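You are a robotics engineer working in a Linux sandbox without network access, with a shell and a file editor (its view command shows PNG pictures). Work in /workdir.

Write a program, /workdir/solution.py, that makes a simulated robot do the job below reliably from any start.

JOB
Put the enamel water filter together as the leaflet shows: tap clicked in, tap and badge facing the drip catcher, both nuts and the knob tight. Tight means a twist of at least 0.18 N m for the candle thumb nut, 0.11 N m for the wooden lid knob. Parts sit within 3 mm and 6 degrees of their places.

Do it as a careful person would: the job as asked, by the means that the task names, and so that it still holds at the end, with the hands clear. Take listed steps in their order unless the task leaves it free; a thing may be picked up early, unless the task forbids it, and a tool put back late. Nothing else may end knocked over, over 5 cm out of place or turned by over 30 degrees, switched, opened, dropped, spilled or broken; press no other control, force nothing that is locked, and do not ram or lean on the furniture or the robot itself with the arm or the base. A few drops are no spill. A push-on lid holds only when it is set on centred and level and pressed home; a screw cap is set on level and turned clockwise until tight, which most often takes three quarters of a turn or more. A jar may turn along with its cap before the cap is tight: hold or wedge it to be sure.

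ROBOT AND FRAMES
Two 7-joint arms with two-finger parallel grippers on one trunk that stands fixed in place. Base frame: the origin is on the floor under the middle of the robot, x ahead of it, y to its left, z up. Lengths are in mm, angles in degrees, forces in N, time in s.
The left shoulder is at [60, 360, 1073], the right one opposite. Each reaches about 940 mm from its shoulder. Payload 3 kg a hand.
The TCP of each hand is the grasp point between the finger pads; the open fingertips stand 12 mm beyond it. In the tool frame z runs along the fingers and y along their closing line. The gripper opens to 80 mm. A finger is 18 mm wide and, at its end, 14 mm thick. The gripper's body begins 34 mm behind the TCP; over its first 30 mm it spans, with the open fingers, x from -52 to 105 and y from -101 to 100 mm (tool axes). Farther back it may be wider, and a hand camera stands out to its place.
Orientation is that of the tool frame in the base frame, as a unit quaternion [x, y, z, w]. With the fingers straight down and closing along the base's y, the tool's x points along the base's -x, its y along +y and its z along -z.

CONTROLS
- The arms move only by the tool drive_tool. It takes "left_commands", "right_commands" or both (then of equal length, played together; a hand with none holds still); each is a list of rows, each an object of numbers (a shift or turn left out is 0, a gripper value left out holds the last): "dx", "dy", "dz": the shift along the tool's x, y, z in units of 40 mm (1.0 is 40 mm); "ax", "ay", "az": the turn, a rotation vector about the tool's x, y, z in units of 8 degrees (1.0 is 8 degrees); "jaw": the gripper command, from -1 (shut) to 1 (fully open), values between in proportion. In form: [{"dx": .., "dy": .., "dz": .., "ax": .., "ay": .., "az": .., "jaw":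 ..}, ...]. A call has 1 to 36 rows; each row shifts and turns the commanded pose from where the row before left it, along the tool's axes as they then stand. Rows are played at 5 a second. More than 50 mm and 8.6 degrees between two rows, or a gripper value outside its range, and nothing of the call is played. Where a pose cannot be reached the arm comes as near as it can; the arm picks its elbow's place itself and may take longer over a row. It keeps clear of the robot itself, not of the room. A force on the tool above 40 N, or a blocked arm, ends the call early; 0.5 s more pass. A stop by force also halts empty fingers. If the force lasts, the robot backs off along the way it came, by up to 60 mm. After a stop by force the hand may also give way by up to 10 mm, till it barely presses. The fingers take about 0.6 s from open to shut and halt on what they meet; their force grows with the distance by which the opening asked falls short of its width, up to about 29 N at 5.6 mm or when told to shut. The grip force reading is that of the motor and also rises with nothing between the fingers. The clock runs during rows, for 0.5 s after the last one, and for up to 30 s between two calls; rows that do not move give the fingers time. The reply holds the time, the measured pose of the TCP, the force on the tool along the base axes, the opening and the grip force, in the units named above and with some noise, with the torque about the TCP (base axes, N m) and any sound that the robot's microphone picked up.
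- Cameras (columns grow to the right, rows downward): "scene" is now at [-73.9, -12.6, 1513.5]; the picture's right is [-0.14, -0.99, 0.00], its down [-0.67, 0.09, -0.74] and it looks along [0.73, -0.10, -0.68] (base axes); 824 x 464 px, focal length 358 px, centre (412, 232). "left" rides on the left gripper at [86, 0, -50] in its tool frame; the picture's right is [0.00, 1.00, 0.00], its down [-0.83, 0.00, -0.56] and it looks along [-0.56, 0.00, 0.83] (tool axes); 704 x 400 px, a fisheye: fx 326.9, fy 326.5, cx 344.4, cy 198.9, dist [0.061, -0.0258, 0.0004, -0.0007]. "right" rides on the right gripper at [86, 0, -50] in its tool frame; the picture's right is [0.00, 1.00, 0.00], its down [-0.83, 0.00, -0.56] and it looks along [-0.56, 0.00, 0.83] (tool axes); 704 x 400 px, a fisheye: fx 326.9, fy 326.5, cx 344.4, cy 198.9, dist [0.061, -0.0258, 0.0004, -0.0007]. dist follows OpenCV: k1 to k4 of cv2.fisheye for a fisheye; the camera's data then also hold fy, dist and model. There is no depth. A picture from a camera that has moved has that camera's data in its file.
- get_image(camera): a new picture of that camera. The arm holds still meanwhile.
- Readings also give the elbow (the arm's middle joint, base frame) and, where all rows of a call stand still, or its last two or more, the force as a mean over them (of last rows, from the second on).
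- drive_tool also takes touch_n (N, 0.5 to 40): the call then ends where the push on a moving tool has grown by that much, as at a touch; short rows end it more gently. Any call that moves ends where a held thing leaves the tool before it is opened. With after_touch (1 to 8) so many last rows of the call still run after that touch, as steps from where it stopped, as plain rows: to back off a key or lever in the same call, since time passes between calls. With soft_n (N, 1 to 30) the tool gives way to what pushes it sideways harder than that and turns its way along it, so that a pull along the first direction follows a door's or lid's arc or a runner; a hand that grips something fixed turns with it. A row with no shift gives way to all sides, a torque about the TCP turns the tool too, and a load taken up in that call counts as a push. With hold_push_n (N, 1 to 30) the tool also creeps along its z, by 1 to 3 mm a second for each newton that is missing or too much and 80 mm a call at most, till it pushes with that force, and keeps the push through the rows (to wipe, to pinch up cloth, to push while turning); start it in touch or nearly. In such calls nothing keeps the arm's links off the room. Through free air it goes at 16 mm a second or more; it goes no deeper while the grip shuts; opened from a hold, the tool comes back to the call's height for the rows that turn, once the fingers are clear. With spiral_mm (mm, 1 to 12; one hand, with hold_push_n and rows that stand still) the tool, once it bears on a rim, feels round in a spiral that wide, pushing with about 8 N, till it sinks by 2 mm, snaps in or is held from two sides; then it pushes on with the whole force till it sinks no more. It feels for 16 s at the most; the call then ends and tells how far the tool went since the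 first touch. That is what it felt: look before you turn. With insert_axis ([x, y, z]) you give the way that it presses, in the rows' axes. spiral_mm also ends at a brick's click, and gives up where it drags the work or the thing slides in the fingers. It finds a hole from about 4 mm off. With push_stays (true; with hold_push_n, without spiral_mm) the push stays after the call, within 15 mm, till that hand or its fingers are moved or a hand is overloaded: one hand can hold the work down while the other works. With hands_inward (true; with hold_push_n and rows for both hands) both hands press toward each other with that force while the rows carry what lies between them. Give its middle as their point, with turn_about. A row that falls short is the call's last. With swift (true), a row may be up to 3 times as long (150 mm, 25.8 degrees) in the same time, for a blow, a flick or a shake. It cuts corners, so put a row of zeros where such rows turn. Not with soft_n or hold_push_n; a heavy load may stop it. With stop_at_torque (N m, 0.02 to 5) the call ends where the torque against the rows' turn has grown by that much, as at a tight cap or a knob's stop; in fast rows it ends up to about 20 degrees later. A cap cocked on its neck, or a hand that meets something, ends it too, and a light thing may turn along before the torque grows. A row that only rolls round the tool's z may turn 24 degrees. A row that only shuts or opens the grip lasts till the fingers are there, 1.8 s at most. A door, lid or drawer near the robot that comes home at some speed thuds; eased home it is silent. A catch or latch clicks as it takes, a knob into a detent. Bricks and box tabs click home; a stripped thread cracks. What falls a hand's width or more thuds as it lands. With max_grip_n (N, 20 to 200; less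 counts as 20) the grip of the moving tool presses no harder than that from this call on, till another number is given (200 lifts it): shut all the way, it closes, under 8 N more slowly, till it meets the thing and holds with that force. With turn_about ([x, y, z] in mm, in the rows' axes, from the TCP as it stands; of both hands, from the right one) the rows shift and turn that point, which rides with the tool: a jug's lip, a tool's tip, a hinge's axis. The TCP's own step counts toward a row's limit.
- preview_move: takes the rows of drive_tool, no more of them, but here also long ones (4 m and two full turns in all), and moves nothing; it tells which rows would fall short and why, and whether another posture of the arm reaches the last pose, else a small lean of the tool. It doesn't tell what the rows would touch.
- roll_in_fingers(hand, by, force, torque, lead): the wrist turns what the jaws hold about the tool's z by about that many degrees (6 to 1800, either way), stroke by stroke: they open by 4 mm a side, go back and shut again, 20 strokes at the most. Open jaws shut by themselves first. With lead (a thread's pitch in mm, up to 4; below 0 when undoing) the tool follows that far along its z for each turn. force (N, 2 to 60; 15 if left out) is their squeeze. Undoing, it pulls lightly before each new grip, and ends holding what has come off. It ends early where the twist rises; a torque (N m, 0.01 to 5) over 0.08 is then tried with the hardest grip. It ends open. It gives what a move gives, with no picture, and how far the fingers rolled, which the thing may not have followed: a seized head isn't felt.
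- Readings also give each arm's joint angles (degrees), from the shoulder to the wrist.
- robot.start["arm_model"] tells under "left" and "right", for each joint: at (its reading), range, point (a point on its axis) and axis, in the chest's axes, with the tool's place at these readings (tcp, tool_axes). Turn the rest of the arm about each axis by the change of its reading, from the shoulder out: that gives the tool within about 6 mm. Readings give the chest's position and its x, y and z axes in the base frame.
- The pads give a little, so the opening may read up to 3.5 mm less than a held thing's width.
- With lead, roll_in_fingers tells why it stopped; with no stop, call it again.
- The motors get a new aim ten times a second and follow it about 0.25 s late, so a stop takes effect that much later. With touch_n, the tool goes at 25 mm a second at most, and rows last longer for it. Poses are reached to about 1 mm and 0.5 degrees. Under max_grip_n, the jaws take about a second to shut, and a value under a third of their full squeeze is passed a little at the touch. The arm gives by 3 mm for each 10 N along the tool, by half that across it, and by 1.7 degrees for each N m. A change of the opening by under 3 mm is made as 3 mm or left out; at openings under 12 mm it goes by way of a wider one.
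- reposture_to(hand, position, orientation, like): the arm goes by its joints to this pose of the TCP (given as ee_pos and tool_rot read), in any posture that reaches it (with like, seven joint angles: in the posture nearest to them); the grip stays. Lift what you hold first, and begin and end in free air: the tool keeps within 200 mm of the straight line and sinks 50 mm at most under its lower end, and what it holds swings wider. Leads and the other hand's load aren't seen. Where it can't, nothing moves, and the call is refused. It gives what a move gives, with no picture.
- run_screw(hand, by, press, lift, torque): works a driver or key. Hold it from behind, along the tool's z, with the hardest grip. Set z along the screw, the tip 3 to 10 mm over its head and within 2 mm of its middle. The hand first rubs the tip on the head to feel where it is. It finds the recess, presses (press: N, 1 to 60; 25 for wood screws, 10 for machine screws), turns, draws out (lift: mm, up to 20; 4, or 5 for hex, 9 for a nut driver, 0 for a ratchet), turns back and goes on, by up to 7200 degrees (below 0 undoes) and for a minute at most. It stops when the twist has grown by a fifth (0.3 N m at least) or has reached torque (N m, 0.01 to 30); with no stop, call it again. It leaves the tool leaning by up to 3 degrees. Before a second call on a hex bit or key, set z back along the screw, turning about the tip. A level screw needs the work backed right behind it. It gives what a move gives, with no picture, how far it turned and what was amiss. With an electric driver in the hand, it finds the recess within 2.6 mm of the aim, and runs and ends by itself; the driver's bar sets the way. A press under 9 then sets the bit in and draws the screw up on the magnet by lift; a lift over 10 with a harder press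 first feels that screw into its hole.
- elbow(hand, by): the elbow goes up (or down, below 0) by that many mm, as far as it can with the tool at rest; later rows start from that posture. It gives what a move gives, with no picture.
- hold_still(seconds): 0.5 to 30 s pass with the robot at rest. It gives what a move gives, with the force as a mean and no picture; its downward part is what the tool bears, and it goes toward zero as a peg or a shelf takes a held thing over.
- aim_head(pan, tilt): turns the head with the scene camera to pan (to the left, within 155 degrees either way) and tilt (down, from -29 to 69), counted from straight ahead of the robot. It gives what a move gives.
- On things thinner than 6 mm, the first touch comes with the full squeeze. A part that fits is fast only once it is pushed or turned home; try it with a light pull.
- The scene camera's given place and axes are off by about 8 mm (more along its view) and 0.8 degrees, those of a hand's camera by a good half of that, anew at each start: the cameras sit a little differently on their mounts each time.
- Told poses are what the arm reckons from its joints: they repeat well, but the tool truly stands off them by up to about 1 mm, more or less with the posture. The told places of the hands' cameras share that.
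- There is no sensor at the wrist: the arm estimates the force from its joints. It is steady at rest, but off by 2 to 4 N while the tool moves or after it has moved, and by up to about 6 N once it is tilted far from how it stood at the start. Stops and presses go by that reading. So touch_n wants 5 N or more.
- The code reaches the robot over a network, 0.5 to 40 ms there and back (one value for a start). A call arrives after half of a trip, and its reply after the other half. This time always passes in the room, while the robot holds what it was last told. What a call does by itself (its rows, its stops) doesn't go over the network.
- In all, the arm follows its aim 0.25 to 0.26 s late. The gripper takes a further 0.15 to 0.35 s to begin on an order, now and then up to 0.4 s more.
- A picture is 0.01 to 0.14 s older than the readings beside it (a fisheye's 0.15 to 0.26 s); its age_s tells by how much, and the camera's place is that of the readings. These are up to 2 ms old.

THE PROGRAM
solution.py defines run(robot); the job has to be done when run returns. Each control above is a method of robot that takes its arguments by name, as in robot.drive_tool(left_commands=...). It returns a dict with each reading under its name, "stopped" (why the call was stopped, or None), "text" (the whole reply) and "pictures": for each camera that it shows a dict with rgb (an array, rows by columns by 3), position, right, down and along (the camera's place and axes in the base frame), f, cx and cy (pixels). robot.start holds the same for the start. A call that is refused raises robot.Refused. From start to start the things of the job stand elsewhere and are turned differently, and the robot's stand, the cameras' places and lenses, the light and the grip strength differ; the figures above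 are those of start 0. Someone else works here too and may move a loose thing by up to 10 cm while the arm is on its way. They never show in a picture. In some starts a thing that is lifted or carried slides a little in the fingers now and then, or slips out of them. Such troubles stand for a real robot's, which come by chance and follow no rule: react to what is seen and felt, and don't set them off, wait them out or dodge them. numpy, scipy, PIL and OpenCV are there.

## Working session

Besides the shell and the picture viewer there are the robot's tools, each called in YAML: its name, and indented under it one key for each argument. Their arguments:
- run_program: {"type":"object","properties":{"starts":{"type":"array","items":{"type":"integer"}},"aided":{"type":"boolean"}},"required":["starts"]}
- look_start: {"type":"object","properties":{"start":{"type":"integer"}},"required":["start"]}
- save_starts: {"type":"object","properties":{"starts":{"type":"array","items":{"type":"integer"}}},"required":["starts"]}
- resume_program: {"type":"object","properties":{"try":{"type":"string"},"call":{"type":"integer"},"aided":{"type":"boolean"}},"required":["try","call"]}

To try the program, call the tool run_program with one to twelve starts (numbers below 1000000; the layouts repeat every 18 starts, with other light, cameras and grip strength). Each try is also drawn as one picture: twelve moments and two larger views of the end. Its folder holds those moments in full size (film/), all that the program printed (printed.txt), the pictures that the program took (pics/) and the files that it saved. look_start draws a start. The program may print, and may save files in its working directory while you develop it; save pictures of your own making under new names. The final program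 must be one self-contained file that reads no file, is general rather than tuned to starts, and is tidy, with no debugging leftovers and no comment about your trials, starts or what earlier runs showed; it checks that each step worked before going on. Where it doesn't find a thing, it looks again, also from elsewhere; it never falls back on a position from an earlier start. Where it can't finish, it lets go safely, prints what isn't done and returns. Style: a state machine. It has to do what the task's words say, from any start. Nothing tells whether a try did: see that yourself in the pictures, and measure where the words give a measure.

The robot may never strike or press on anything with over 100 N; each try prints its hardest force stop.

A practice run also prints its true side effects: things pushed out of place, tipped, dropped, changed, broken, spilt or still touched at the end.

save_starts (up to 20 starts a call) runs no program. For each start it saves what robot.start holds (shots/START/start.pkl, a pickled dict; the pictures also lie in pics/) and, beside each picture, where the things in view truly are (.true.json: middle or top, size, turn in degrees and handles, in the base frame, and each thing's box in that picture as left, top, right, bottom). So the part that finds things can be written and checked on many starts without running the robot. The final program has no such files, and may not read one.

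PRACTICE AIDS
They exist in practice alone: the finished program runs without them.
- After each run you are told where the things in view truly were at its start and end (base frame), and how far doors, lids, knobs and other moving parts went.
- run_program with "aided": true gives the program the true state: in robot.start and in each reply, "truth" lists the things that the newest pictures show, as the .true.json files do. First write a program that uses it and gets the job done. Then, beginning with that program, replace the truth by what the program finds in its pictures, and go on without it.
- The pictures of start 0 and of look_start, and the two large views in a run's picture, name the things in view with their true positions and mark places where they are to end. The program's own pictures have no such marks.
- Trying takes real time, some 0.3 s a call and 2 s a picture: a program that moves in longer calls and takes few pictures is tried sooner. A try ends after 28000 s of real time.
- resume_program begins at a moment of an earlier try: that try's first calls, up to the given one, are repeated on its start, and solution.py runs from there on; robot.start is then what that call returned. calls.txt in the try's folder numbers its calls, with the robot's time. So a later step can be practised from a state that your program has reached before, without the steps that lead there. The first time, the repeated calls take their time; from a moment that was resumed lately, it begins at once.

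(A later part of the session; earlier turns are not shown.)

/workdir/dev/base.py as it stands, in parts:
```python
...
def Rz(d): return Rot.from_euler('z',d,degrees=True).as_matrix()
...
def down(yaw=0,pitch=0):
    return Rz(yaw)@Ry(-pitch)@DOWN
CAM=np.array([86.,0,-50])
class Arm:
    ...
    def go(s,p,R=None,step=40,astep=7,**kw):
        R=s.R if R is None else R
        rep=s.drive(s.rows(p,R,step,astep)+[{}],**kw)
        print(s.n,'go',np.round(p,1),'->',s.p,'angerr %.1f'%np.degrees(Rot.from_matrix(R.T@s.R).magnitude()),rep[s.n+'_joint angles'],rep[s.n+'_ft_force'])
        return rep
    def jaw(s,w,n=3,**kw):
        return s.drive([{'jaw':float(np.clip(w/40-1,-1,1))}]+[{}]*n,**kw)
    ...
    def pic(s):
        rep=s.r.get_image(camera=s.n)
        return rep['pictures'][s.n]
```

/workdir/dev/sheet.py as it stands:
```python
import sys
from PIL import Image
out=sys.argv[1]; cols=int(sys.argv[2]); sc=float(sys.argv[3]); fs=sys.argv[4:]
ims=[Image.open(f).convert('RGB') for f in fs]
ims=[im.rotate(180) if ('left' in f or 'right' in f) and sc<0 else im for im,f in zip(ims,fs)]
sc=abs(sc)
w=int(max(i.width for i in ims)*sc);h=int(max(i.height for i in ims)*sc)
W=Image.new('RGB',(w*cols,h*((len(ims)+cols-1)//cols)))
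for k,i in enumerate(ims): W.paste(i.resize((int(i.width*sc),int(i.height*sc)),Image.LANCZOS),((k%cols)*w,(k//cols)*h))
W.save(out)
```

View /workdir/pics/a.png

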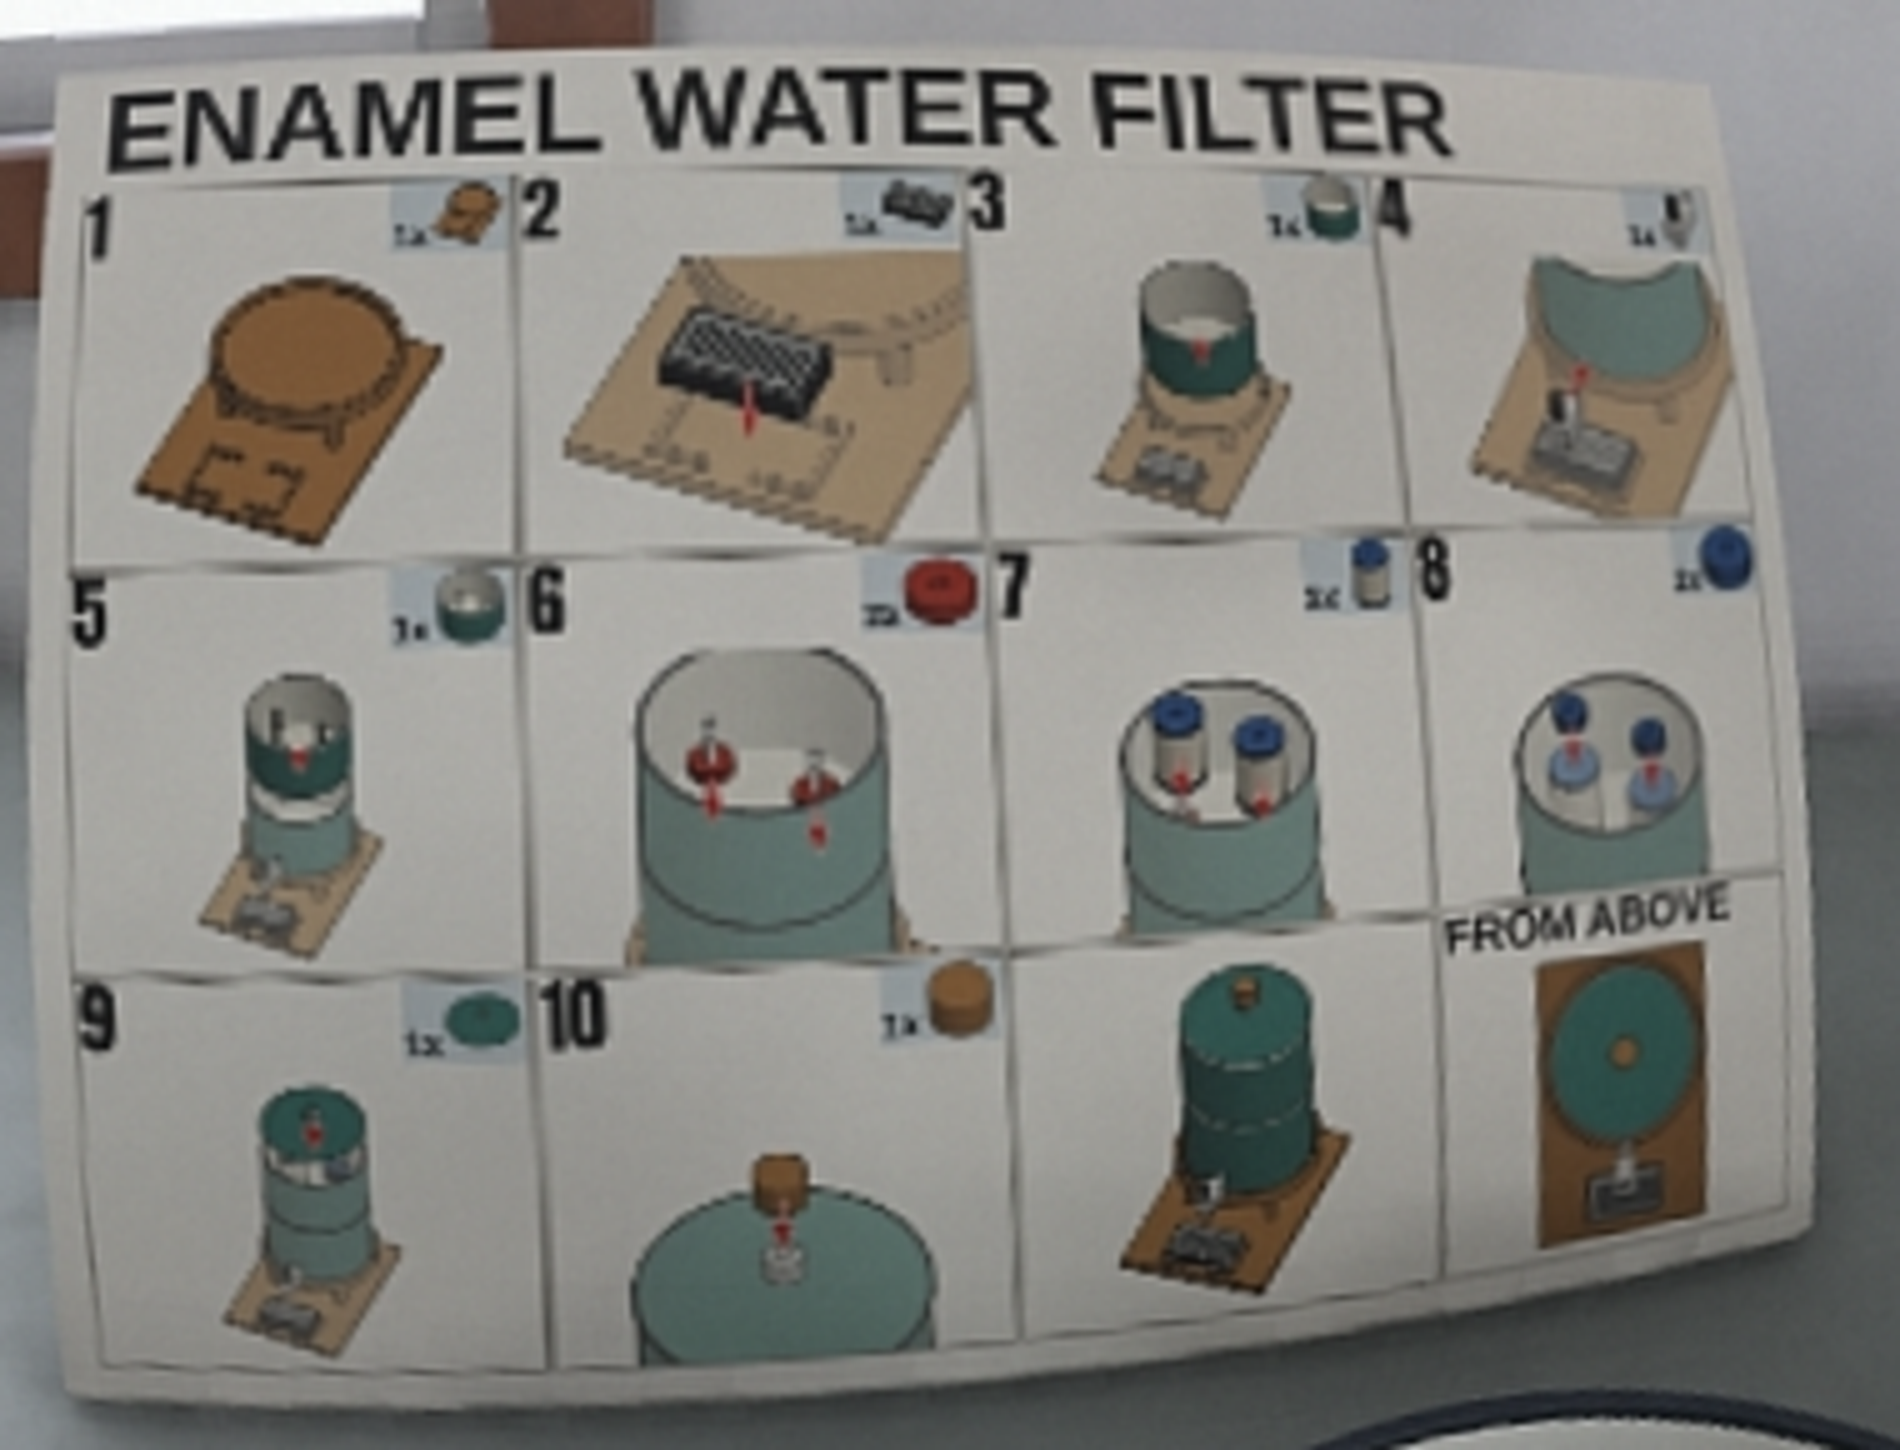

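```bash
cd /workdir; cat >> dev/base.py <<'E'
def reach(name,p,R):
    A=np.array(p,float)-207*R[:,2]-np.array([60,360 if name=='left' else -360,1073])
    a=A@R[:,2]; b=np.sqrt(A@A-a*a)
    return np.hypot(a,b-88)
def look(arm,t,dist,yaw,pitch,elev=None,safe=None):
    R=down(yaw,pitch)
    e=np.radians(56-pitch if elev is None else elev)
    c=np.array(t,float)-dist*(Rz(yaw)@[np.cos(e),0,-np.sin(e)])
    p=c-R@CAM
    print('look',t,dist,yaw,pitch,'tcp',p.round(),'reach',reach(arm.n,p,R).round())
    if reach(arm.n,p,R)>715: print('skip'); return
    if safe:
        arm.go([arm.p[0],arm.p[1],max(safe,arm.p[2])]); arm.go([p[0],p[1],max(safe,p[2])],R)
    arm.go(p,R); return arm.pic()
E
cat > dev/e2.py <<'E'
def run(robot):
    L=Arm(robot,'left'); R=Arm(robot,'right')
    tap=[615,412,772]
    for yaw in (0,-15,75,-105,-160): look(L,tap,130,yaw,0,60,safe=900)
    look(L,tap,130,-105,-10,85,safe=900)
    look(L,tap,110,75,25,28,safe=900)
    look(L,[574,310,745],130,0,0,70,safe=900)
    look(L,[745,581,760],170,0,0,60,safe=900)
    look(L,[745,581,760],150,30,30,22,safe=900)
    look(L,[745,581,775],90,30,20,35,safe=900)
    look(L,[818,308,790],260,-16,0,60,safe=950)
    look(L,[735,330,760],130,-16,20,35,safe=950)
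    look(L,[818,308,800],250,-16,25,20,safe=950)
    look(L,[740,41,770],250,-20,0,65,safe=950)
    look(L,[680,41,750],150,-20,0,60,safe=950)
    look(L,[790,41,790],230,0,35,12,safe=950)
    L.go([L.p[0],L.p[1],1000]); L.go([500,400,1050],down())
    look(R,[833,-172,800],260,0,0,68,safe=980)
    look(R,[833,-172,810],170,10,15,55,safe=980)
    look(R,[833,-172,800],250,40,25,20,safe=980)
    look(R,[627,-134,780],120,0,0,55,safe=900)
    look(R,[627,-134,770],130,0,30,20,safe=900)
    look(R,[585,23,740],100,0,0,65,safe=900)
    look(R,[585,23,740],110,30,15,35,safe=900)
    look(R,[583,-61,740],100,0,0,65,safe=900)
    look(R,[866,-330,740],130,0,15,45,safe=900)
    R.go([R.p[0],R.p[1],1000])
E
cat dev/base.py dev/e2.py > solution.py
```

```text
(no output)
```

run_program:
  starts: [1]
  aided: true

```text
start 1: the program ran to its end; ended at 121 s after 107 calls; force stops 2, the hardest at 40 N; side effects: none; picture: runs/004_start1/film.png
truly, at the start (base frame, mm): oak filter stand middle [769.0, 41.0, 767.0], turned -87.0 degrees; drip catcher middle [574.0, 310.0, 741.0], turned -89.0 degrees; enamel tank middle [818.0, 308.0, 790.0], turned -106.0 degrees; enamel top chamber middle [833.0, -172.0, 790.0], turned -92.0 degrees; candle seal middle [583.0, -61.0, 735.0], turned 13.0 degrees; filter candle middle [738.0, -372.0, 766.0], turned -11.0 degrees; candle seal middle [674.0, -234.0, 735.0], turned -14.0 degrees; filter candle middle [627.0, -134.0, 766.0], turned -55.0 degrees; enamel lid middle [745.0, 581.0, 755.0], turned 152.0 degrees; push-in tap middle [615.0, 412.0, 772.0], turned -104.0 degrees; candle thumb nut middle [585.0, 23.0, 737.0], turned -75.0 degrees; candle thumb nut middle [635.0, -373.0, 737.0],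 turned 100.0 degrees; wooden lid knob middle [866.0, -330.0, 741.0], turned 96.0 degrees; tap rest middle [607.0, 414.0, 742.0], turned -104.0 degrees
truly, at the end (base frame, mm): oak filter stand middle [769.0, 41.0, 767.0], turned -87.0 degrees; enamel tank middle [818.0, 308.0, 790.0], turned -106.0 degrees; enamel top chamber middle [833.0, -172.0, 790.0], turned -92.0 degrees; candle seal middle [583.0, -61.0, 735.0], turned 13.0 degrees; filter candle middle [738.0, -372.0, 766.0], turned -11.0 degrees; candle seal middle [674.0, -234.0, 735.0], turned -14.0 degrees; filter candle middle [626.0, -134.0, 766.0], turned -55.0 degrees; enamel lid middle [745.0, 581.0, 755.0], turned 152.0 degrees; candle thumb nut middle [585.0, 23.0, 737.0], turned -75.0 degrees; candle thumb nut middle [635.0, -373.0, 737.0], turned 100.0 degrees; wooden lid knob middle [866.0, -330.0, 741.0], turned 96.0 degrees
truly, parts that move: yellow mailer right inner wall turns from 90 (shut) to 0 (open) degrees: 0 at the start, 0 to 0 on the way, 0 at the end
 0.4, -1.4]
right go [ 604.3 -134.   900. ] -> [ 604.4 -133.2  899.3] angerr 0.2 [49.0, 19.4, -30.2, 133.3, -42.2, 2.1, 64.4] [-0.7, 1.2, -0.9]
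right go [ 604.3 -134.   814.2] -> [ 604.4 -134.5  814.4] angerr 0.2 [54.7, 35.8, -36.8, 130.1, -41.2, -10.3, 70.9] [-1.2, -0.6, -0.3]
look [585, 23, 740] 100 0 0 tcp [629.  23. 781.] reach 604.0
right go [ 604.4 -134.5  900. ] -> [ 603.9 -134.2  900.8] angerr 0.0 [49.4, 19.1, -30.6, 133.6, -41.6, 2.2, 63.7] [-0.5, -1.8, -1.7]
right go [628.7  23.  900. ] -> [628.2  22.9 898.9] angerr 0.4 [30.3, 35.0, 4.3, 94.3, -3.3, 51.2, 35.9] [0.7, -0.2, 0.4]
right go [628.7  23.  780.6] -> [629.2  23.8 780.6] angerr 0.1 [30.7, 47.1, 3.7, 92.8, -4.1, 40.1, 36.3] [-0.9, 1.1, 0.1]
look [585, 23, 740] 110 30 15 tcp [590.  26. 777.] reach 531.0
right go [629.2  23.8 900. ] -> [629.8  23.6 900.5] angerr 0.1 [30.2, 34.9, 4.4, 94.3, -3.2, 50.7, 35.8] [-0.2, -0.6, -1.3]
right go [590.1  26.  900. ] -> [590.   25.9 900.2] angerr 0.1 [27.6, 25.8, 8.4, 115.0, -11.4, 24.9, 14.6] [0.9, 0.5, -1.3]
right go [590.1  26.  777.1] -> [590.1  26.3 777.4] angerr 0.3 [31.1, 40.9, 3.9, 111.6, -15.0, 13.1, 18.1] [-0.8, -0.3, -1.2]
look [583, -61, 740] 100 0 0 tcp [627. -61. 781.] reach 559.0
right go [590.1  26.3 900. ] -> [589.9  26.3 900. ] angerr 0.2 [27.7, 25.8, 8.4, 115.1, -11.5, 24.7, 14.7] [-0.5, -0.6, -1.7]
right go [626.7 -61.  900. ] -> [627.  -61.4 899.3] angerr 0.3 [24.3, 27.8, 3.7, 106.3, -2.3, 46.1, 29.1] [0.4, 0.8, 0.8]
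stopped stopped in row 4 (right hand): the force on the tool passed its limit at 40 N (the readings are from after the stop); the commanded pose is now the measured one
right go [626.7 -61.  780.6] -> [626.3 -60.1 814.5] angerr 0.5 [25.0, 36.8, 3.1, 105.7, -3.3, 38.0, 29.9] [-2.7, 0.5, 2.8]
look [866, -330, 740] 130 0 15 tcp [ 870. -330.  806.] reach 678.0
right go [626.3 -60.1 900. ] -> [626.4 -60.8 899.7] angerr 0.2 [24.3, 27.8, 3.8, 106.2, -2.3, 46.3, 29.1] [-1.8, 0.5, -2.4]
right go [ 870.1 -330.   900. ] -> [ 870.5 -329.8  900.3] angerr 0.3 [2.4, 52.1, -0.2, 68.5, -0.8, 44.5, 2.5] [-0.6, -0.7, -1.0]
stopped stopped in row 4 (right hand): the force on the tool passed its limit at 40 N (the readings are from after the stop); the commanded pose is now the measured one
right go [ 870.1 -330.   805.9] -> [ 870.3 -329.5  820.8] angerr 0.6 [2.0, 59.8, 0.2, 66.9, -0.3, 38.1, 2.5] [-2.2, 0.2, 0.5]
right go [ 870.3 -329.5 1000. ] -> [ 870.8 -328.5 1000.2] angerr 0.4 [2.3, 45.6, -0.1, 65.1, -0.4, 54.0, 2.8] [-0.9, -0.5, -0.7]
```

```bash
cd /workdir; grep -E "look|skip|stopped" runs/004_start1/printed.txt; ls runs/004_start1/pics/*.png; python3 dev/sheet.py pics/s.png 3 -1 $(ls runs/004_start1/pics/*left.png | tail -n +2 | head -9);  python3 dev/sheet.py pics/s2.png 3 -1 $(ls runs/004_start1/pics/*left.png | tail -n +11); python3 dev/sheet.py pics/s3.png 3 -1 $(ls runs/004_start1/pics/*right.png | tail -n +2)
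```

```text
look [615, 412, 772] 130 0 0 tcp [636. 412. 835.] reach 491.0
look [615, 412, 772] 130 -15 0 tcp [635. 407. 835.] reach 490.0
look [615, 412, 772] 130 75 0 tcp [620. 432. 835.] reach 478.0
look [615, 412, 772] 130 -105 0 tcp [610. 392. 835.] reach 464.0
look [615, 412, 772] 130 -160 0 tcp [595. 405. 835.] reach 450.0
look [615, 412, 772] 130 -105 -10 tcp [598. 350. 837.] reach 444.0
look [615, 412, 772] 110 75 25 tcp [616. 414. 815.] reach 453.0
look [574, 310, 745] 130 0 0 tcp [616. 310. 817.] reach 472.0
look [745, 581, 760] 170 0 0 tcp [746. 581. 857.] reach 633.0
look [745, 581, 760] 150 30 30 tcp [711. 561. 816.] reach 518.0
look [745, 581, 775] 90 30 20 tcp [766. 593. 809.] reach 599.0
look [818, 308, 790] 260 -16 0 tcp [776. 320. 965.] reach 637.0
look [735, 330, 760] 130 -16 20 tcp [727. 332. 817.] reach 524.0
look [818, 308, 800] 250 -16 25 tcp [687. 345. 877.] reach 465.0
look [740, 41, 770] 250 -20 0 tcp [722.  48. 947.] reach 649.0
look [680, 41, 750] 150 -20 0 tcp [690.  37. 830.] reach 621.0
look [790, 41, 790] 230 0 35 tcp [664.  41. 846.] reach 513.0
look [833, -172, 800] 260 0 0 tcp [ 822. -172.  991.] reach 708.0
look [833, -172, 810] 170 10 15 tcp [ 832. -172.  923.] reach 656.0
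look [833, -172, 800] 250 40 25 tcp [ 729. -259.  877.] reach 522.0
look [627, -134, 780] 120 0 0 tcp [ 644. -134.  828.] reach 540.0
look [627, -134, 770] 130 0 30 tcp [ 604. -134.  814.] reach 433.0
look [585, 23, 740] 100 0 0 tcp [629.  23. 781.] reach 604.0
look [585, 23, 740] 110 30 15 tcp [590.  26. 777.] reach 531.0
look [583, -61, 740] 100 0 0 tcp [627. -61. 781.] reach 559.0
stopped stopped in row 4 (right hand): the force on the tool passed its limit at 40 N (the readings are from after the stop); the commanded pose is now the measured one
look [866, -330, 740] 130 0 15 tcp [ 870. -330.  806.] reach 678.0
stopped stopped in row 4 (right hand): the force on the tool passed its limit at 40 N (the readings are from after the stop); the commanded pose is now the measured one
runs/004_start1/pics/000_left.png
runs/004_start1/pics/000_right.png
runs/004_start1/pics/000_scene.png
runs/004_start1/pics/004_left.png
runs/004_start1/pics/009_left.png
runs/004_start1/pics/014_left.png
runs/004_start1/pics/019_left.png
runs/004_start1/pics/023_left.png
runs/004_start1/pics/028_left.png
runs/004_start1/pics/033_left.png
runs/004_start1/pics/038_left.png
runs/004_start1/pics/042_left.png
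runs/004_start1/pics/047_left.png
runs/004_start1/pics/052_left.png
runs/004_start1/pics/057_left.png
runs/004_start1/pics/061_left.png
runs/004_start1/pics/066_left.png
runs/004_start1/pics/071_left.png
runs/004_start1/pics/075_left.png
runs/004_start1/pics/080_left.png
runs/004_start1/pics/087_right.png
runs/004_start1/pics/092_right.png
runs/004_start1/pics/097_right.png
runs/004_start1/pics/102_right.png
runs/004_start1/pics/106_right.png
runs/004_start1/pics/111_right.png
runs/004_start1/pics/116_right.png
runs/004_start1/pics/121_right.png
runs/004_start1/pics/125_right.png
```

View /workdir/pics/s.png

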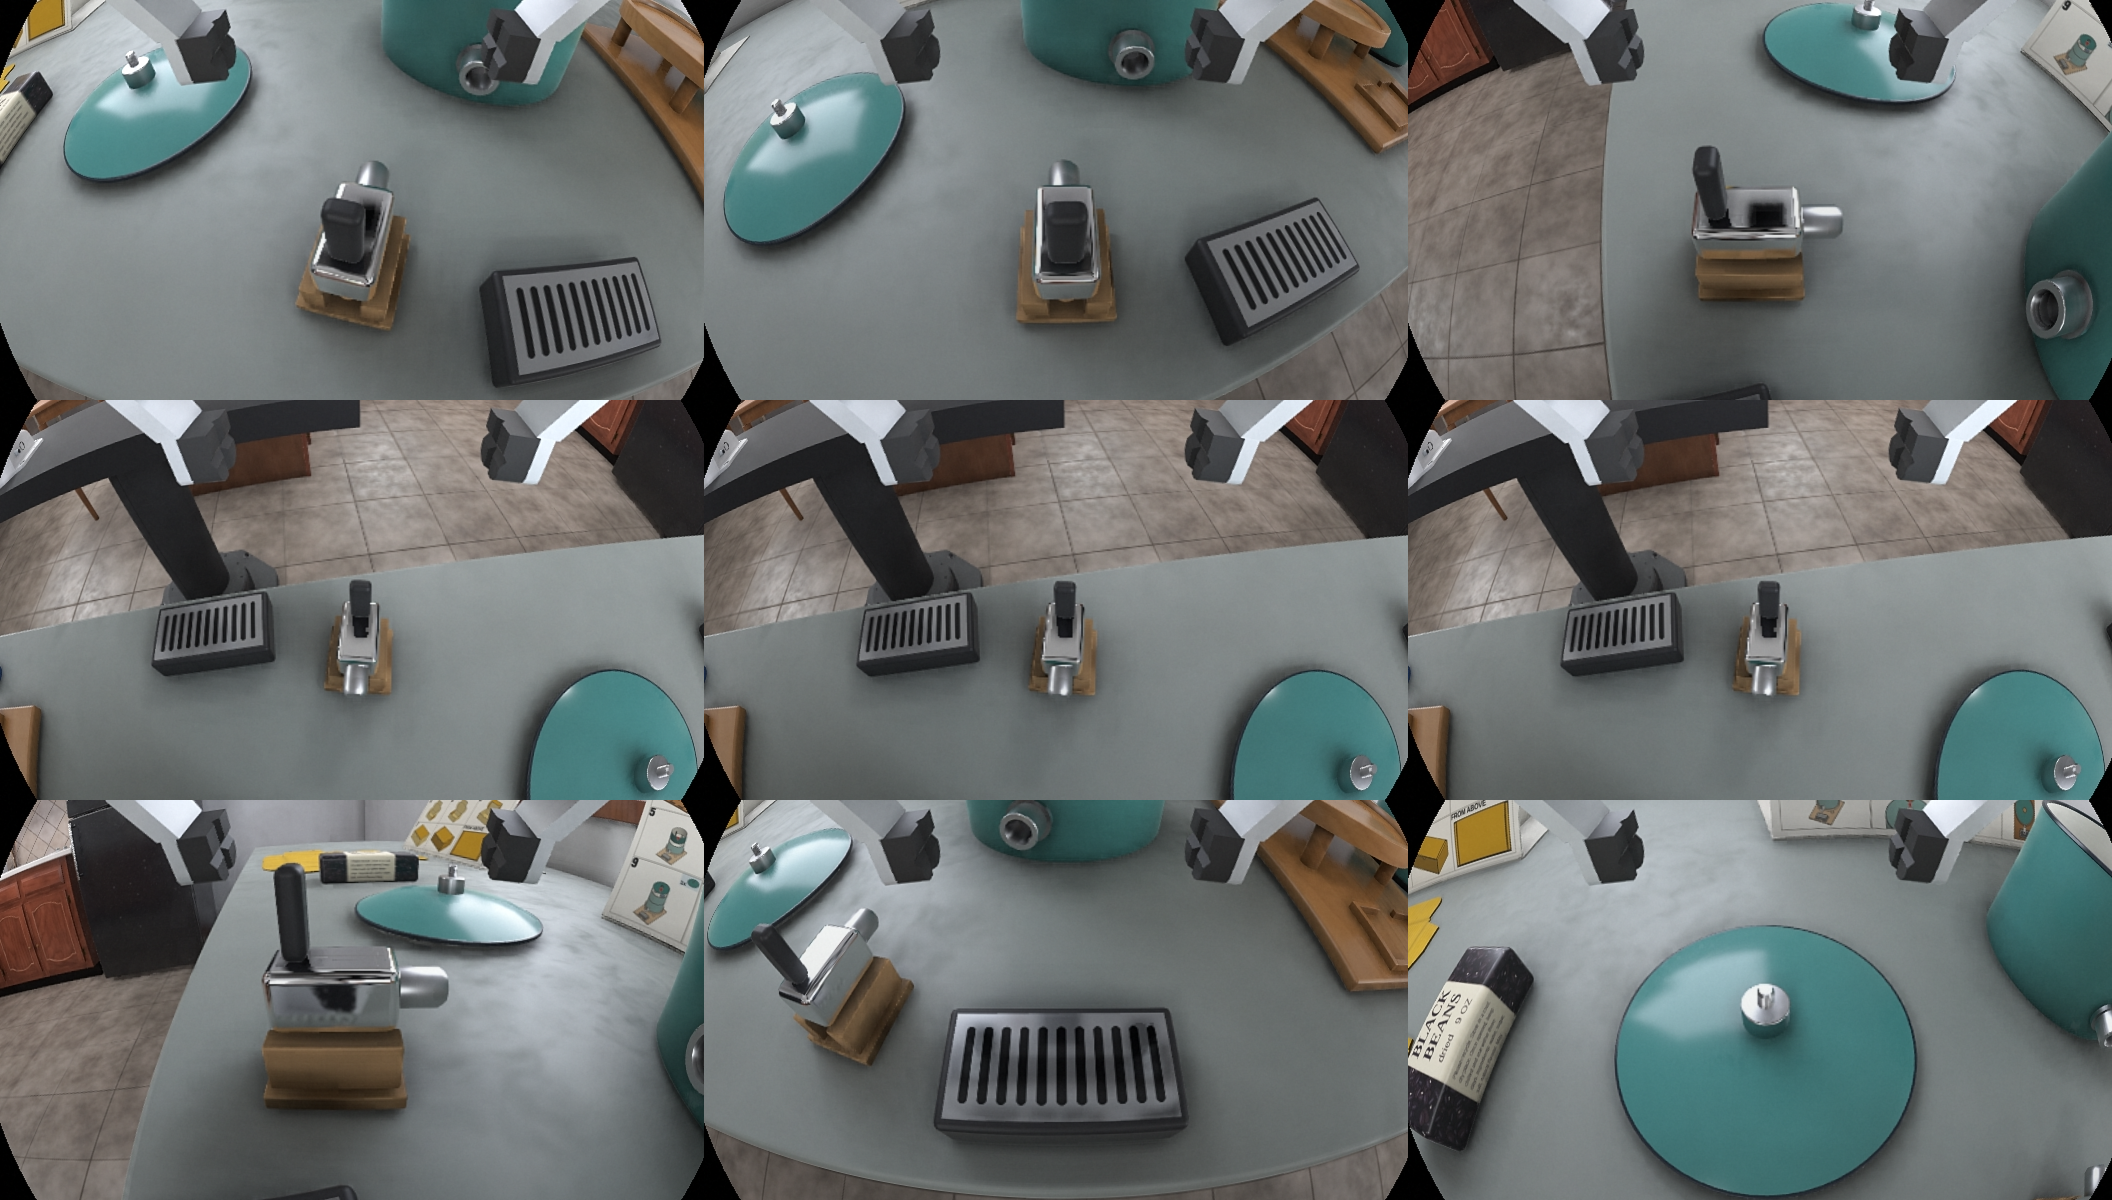

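View /workdir/pics/s2.png

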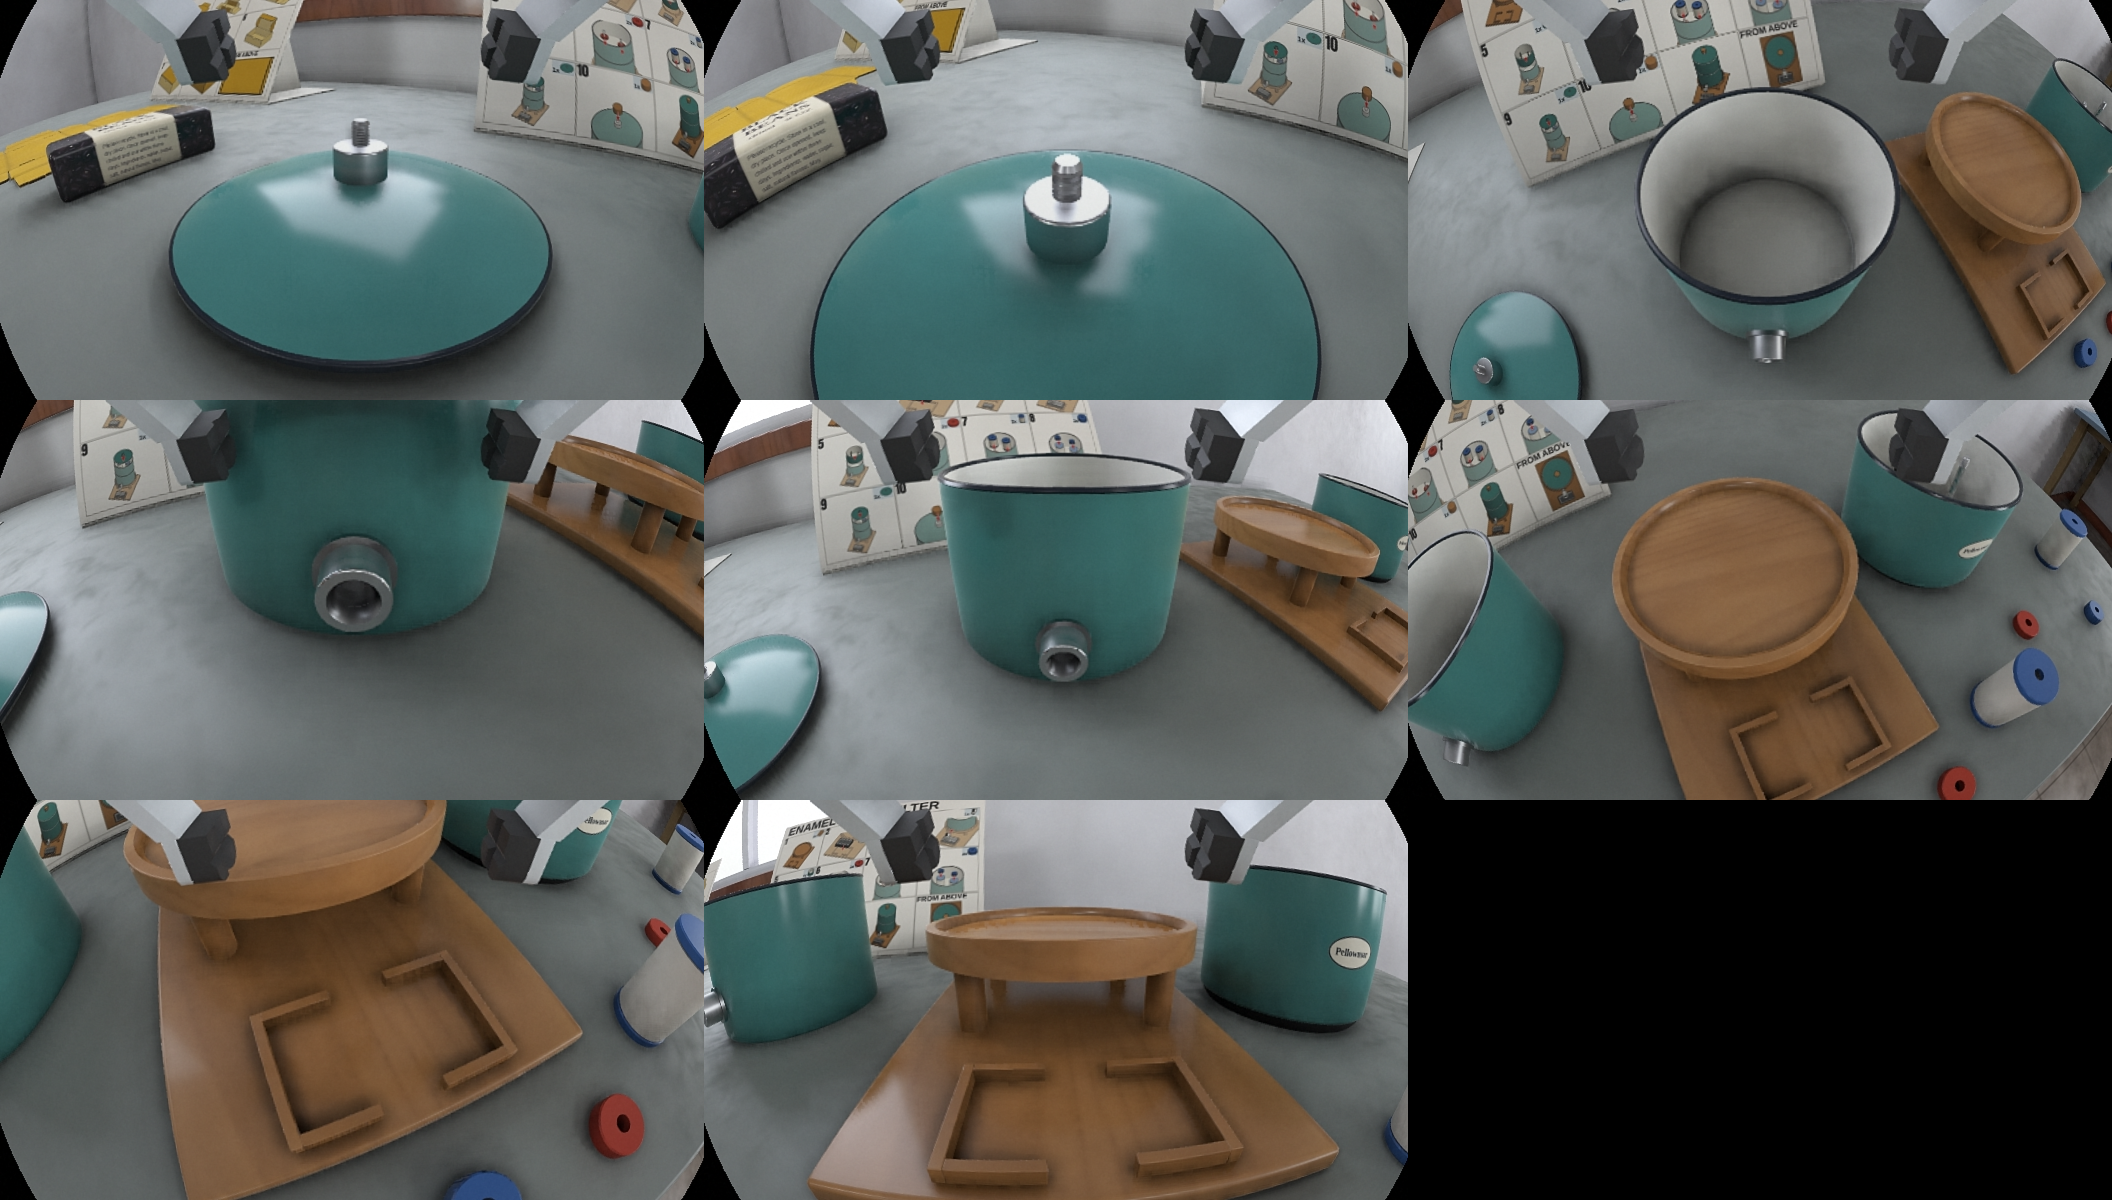

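View /workdir/pics/s3.png

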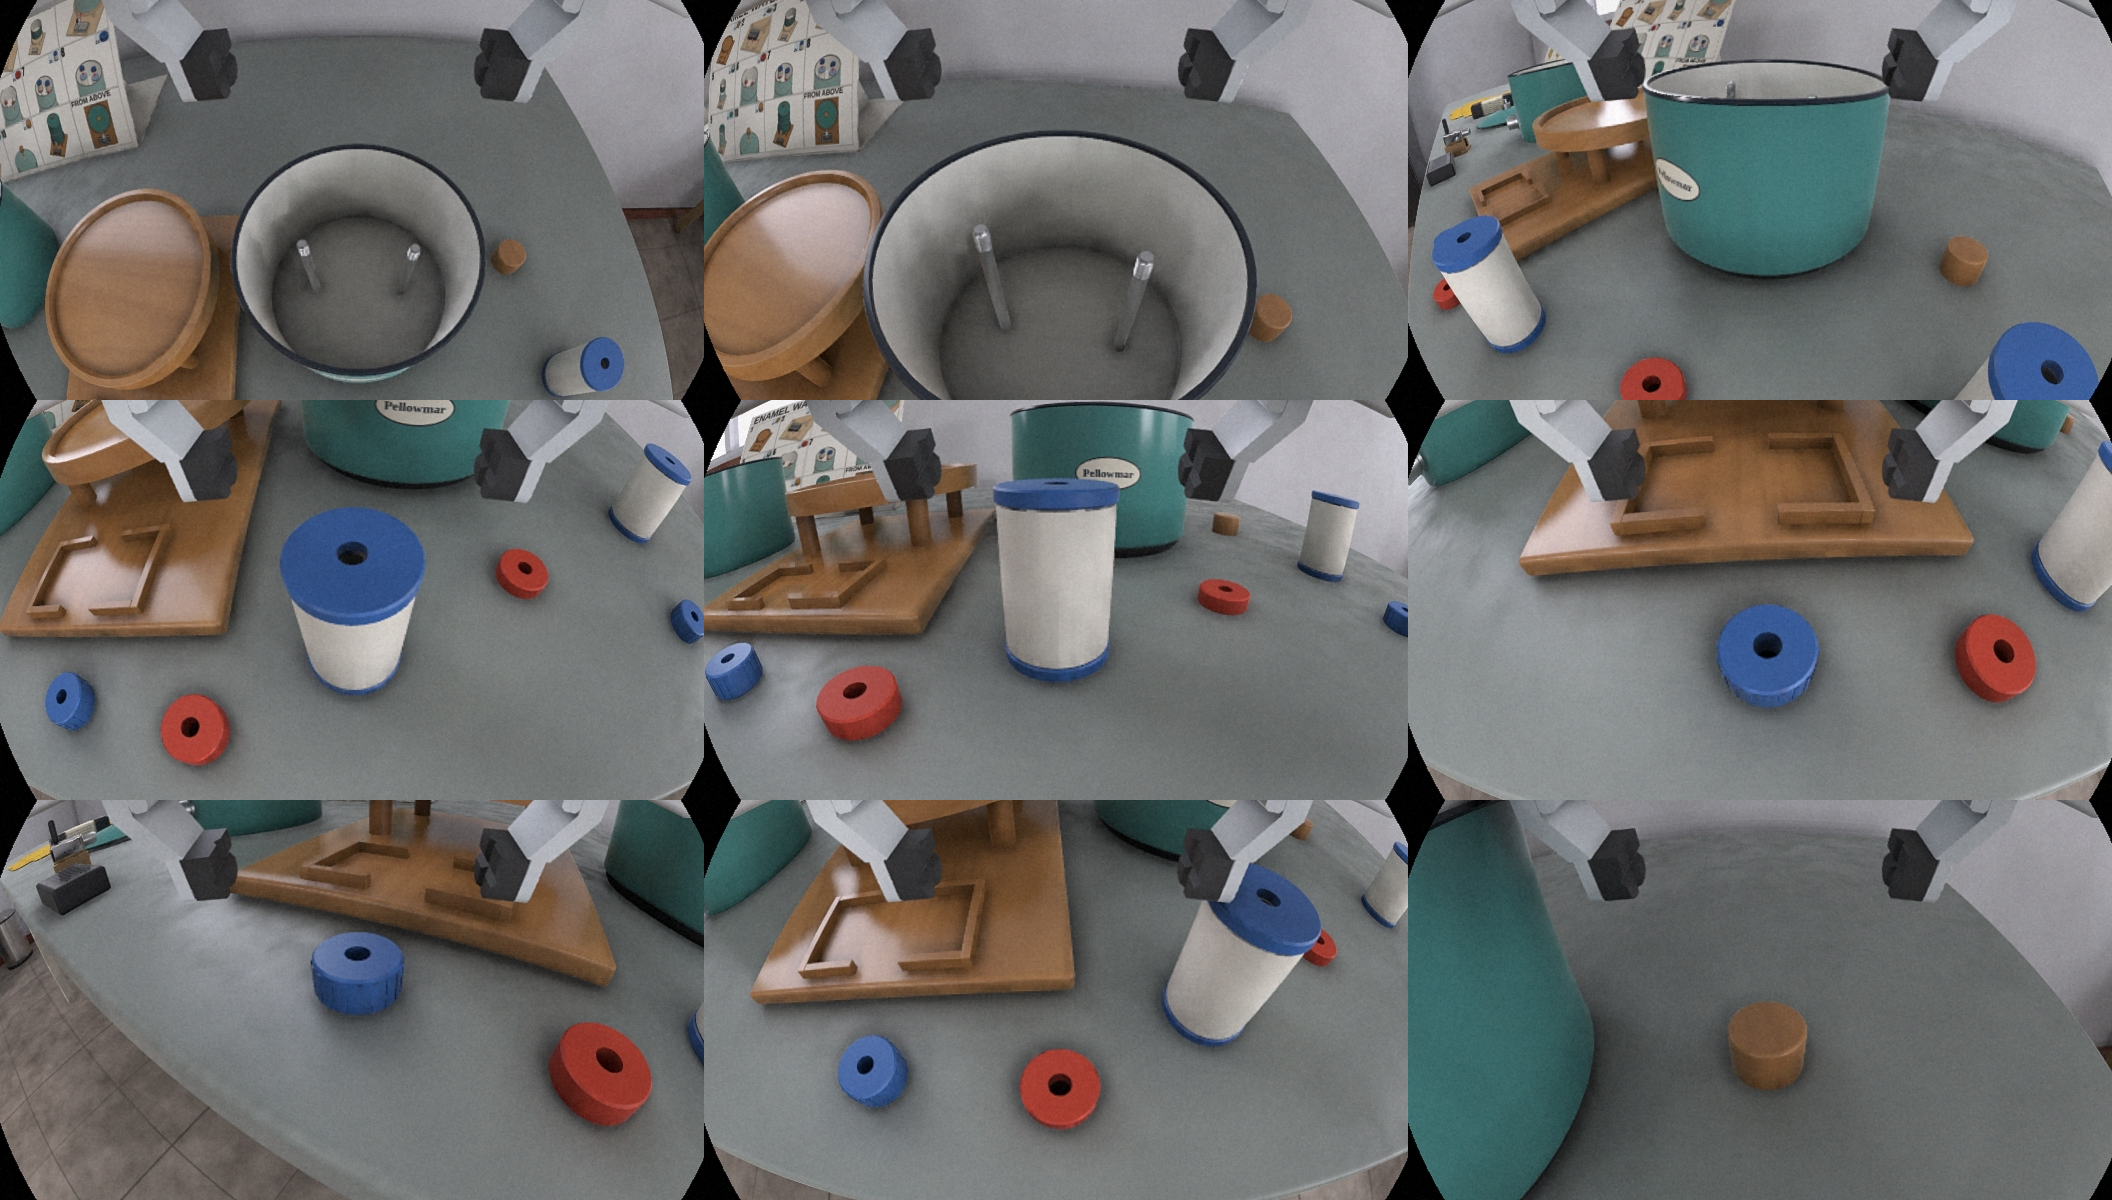

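```bash
cd /workdir; cat > dev/e3.py <<'E'
def tr(rep,*names):
    for t in rep.get('truth',[]):
        if any(n in t['name'] for n in names): print('   T',t['name'],t['centre'],t['yaw'],t['tilt'],t['foot_top_z'])
def run(robot):
    L=Arm(robot,'left'); R=Arm(robot,'right')
    print(robot.start['truth'][0])
    # tank by its rim, near side
    c=np.array([818,308,0.])
    L.go([733,308,920],down(90)); L.jaw(30)
    L.pic()
    L.go([735,308,828],down(90),step=15)
    L.pic()
    print(robot.hold_still(seconds=1)['text'])
    print(L.jaw(0,5)['text'])
    L.pic()
    L.go([735,308,900],down(90),step=10)
    print(robot.hold_still(seconds=1)['text'])
    L.pic()
    R.go([560,-100,900],down(60,35))
    rep=robot.get_image(camera='right'); tr(rep,'tank')
    robot.hold_still(seconds=5)
    rep=robot.get_image(camera='right'); tr(rep,'tank')
    L.go([735,308,828],down(90),step=10,touch_n=8)
    L.jaw(30)
    L.go([735,308,950])
    # stand by the rim of its seat
    R.go([500,-300,1000],down())
    L.go([722,39,900],down(3)); L.jaw(0)
    L.go([740,39,900],down(3));
    rep=L.go([740,39,780],down(3),touch_n=6); print(rep['text'])
    L.go(L.p+[0,0,2])
    rep=L.go(L.p+[-70,0,0],step=3); print(rep['text'])
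    L.go(L.p+[5,0,100])
    rep=robot.get_image(camera='left'); tr(rep,'stand','tank')
E
cat dev/base.py dev/e3.py > solution.py
```

```text
(no output)
```

run_program:
  starts: [1]
  aided: true

```text
start 1: the program ran to its end; ended at 52 s after 27 calls; force stops 0; side effects: none; picture: runs/005_start1/film.png
truly, at the start (base frame, mm): oak filter stand middle [769.0, 41.0, 767.0], turned -87.0 degrees; drip catcher middle [574.0, 310.0, 741.0], turned -89.0 degrees; enamel tank middle [818.0, 308.0, 790.0], turned -106.0 degrees; enamel top chamber middle [833.0, -172.0, 790.0], turned -92.0 degrees; candle seal middle [583.0, -61.0, 735.0], turned 13.0 degrees; filter candle middle [738.0, -372.0, 766.0], turned -11.0 degrees; candle seal middle [674.0, -234.0, 735.0], turned -14.0 degrees; filter candle middle [627.0, -134.0, 766.0], turned -55.0 degrees; enamel lid middle [745.0, 581.0, 755.0], turned 152.0 degrees; push-in tap middle [615.0, 412.0, 772.0], turned -104.0 degrees; candle thumb nut middle [585.0, 23.0, 737.0], turned -75.0 degrees; candle thumb nut middle [635.0, -373.0, 737.0], turned 100.0 degrees; wooden lid knob middle [866.0, -330.0, 741.0], turned 96.0 degrees; tap rest middle [607.0, 414.0, 742.0], turned -104.0 degrees
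truly, at the end (base frame, mm): oak filter stand middle [788.0, 105.0, 767.0], turned -86.0 degrees; drip catcher middle [574.0, 310.0, 741.0], turned -89.0 degrees; enamel tank middle [819.0, 308.0, 790.0], turned -106.0 degrees; enamel top chamber middle [833.0, -172.0, 790.0], turned -92.0 degrees; candle seal middle [583.0, -61.0, 735.0], turned 13.0 degrees; filter candle middle [738.0, -372.0, 766.0], turned -11.0 degrees; candle seal middle [674.0, -234.0, 735.0], turned -14.0 degrees; filter candle middle [627.0, -134.0, 766.0], turned -55.0 degrees; enamel lid middle [745.0, 581.0, 755.0], turned 152.0 degrees; push-in tap middle [615.0, 412.0, 772.0], turned -104.0 degrees; candle thumb nut middle [585.0, 23.0, 737.0], turned -75.0 degrees; candle thumb nut middle [635.0, -373.0, 737.0], turned 100.0 degrees; wooden lid knob middle [866.0, -330.0, 741.0], turned 96.0 degrees; tap rest middle [607.0, 414.0, 742.0], turned -104.0 degrees
3 (left hand): the force on the tool changed by as much as was asked; the commanded pose now lies on the row's line, as far along as the tool got
left go [740  39 780] -> [739.5  37.4 790. ] angerr 0.5 [17.6, 58.7, 11.4, 70.1, -12.6, 52.2, 34.6] [-3.0, 0.7, 0.8]
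time: 44.5
left_ee_pos: [739.5, 37.4, 790.0]
left_tool_rot: [-0.029, 1.0, 0.002, 0.002]
left_ft_force: [-3.0, 0.7, 0.8]
left_ft_torque: [-0.07, 0.01, 0.25]
left_opening: 0.0
left_gripper_force: 17.4
left_joint angles: [17.6, 58.7, 11.4, 70.1, -12.6, 52.2, 34.6]
left_elbow: [352.9, 249.9, 1168.1]
right_ee_pos: [499.4, -300.5, 999.7]
right_tool_rot: [0.001, 1.0, 0.002, 0.001]
right_ft_force: [0.0, -0.3, -0.7]
right_ft_torque: [-0.09, -0.03, 0.19]
right_opening: 80.0
right_gripper_force: 0.0
right_joint angles: [-4.2, -12.6, 11.8, 143.9, 3.7, 48.4, 5.0]
right_elbow: [70.9, -344.1, 1399.0]
left joints allow a turn about the tool's z of: [260.0, -100.0]
chest position: [-0.2, 0.1, 1073.0]
chest axes: [[1.0, 0.0, 0.0002], [0.0, 1.0, 0.0], [-0.0002, 0.0, 1.0]]
head pan, tilt: [1.9, 44.1]
stopped in row 3 (left hand): the force on the tool changed by as much as was asked; the commanded pose now lies on the row's line, as far along as the tool got
left go [739.5  37.4 792. ] -> [740.   38.2 791.1] angerr 0.2 [17.5, 58.6, 11.4, 70.2, -12.5, 52.3, 34.4] [-1.8, -0.7, -0.6]
left go [670.   38.2 791.1] -> [671.3  39.7 791.9] angerr 0.1 [17.5, 47.1, 11.7, 91.9, -12.9, 42.2, 38.4] [1.1, 0.8, 0.2]
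time: 51.0
left_ee_pos: [671.3, 39.7, 791.9]
left_tool_rot: [-0.028, 1.0, 0.001, 0.001]
left_ft_force: [1.1, 0.8, 0.2]
left_ft_torque: [-0.26, 0.09, 0.0]
left_opening: 0.0
left_gripper_force: 17.4
left_joint angles: [17.5, 47.1, 11.7, 91.9, -12.9, 42.2, 38.4]
left_elbow: [327.9, 257.9, 1228.8]
right_ee_pos: [499.5, -300.5, 999.6]
right_tool_rot: [0.001, 1.0, 0.002, 0.001]
right_ft_force: [0.1, -0.1, -0.9]
right_ft_torque: [-0.08, -0.03, 0.11]
right_opening: 80.0
right_gripper_force: 0.0
right_joint angles: [-4.2, -12.6, 11.8, 143.9, 3.7, 48.4, 5.0]
right_elbow: [70.9, -344.1, 1399.0]
left joints allow a turn about the tool's z of: [270.0, -110.0]
chest position: [-0.0, 0.1, 1073.0]
chest axes: [[1.0, 0.0, 0.0], [0.0, 1.0, 0.0], [0.0, 0.0, 1.0]]
head pan, tilt: [1.9, 44.1]
left go [676.3  39.7 891.9] -> [675.9  40.4 892.5] angerr 0.1 [16.3, 37.6, 13.2, 92.1, -10.4, 51.4, 36.7] [0.8, -0.1, -1.1]
   T oak filter stand [788.0, 105.0, 767.0] -86.0 0 [730.0, 804.0]
   T enamel tank [819.0, 308.0, 790.0] -106.0 0 [730.0, 850.0]
```

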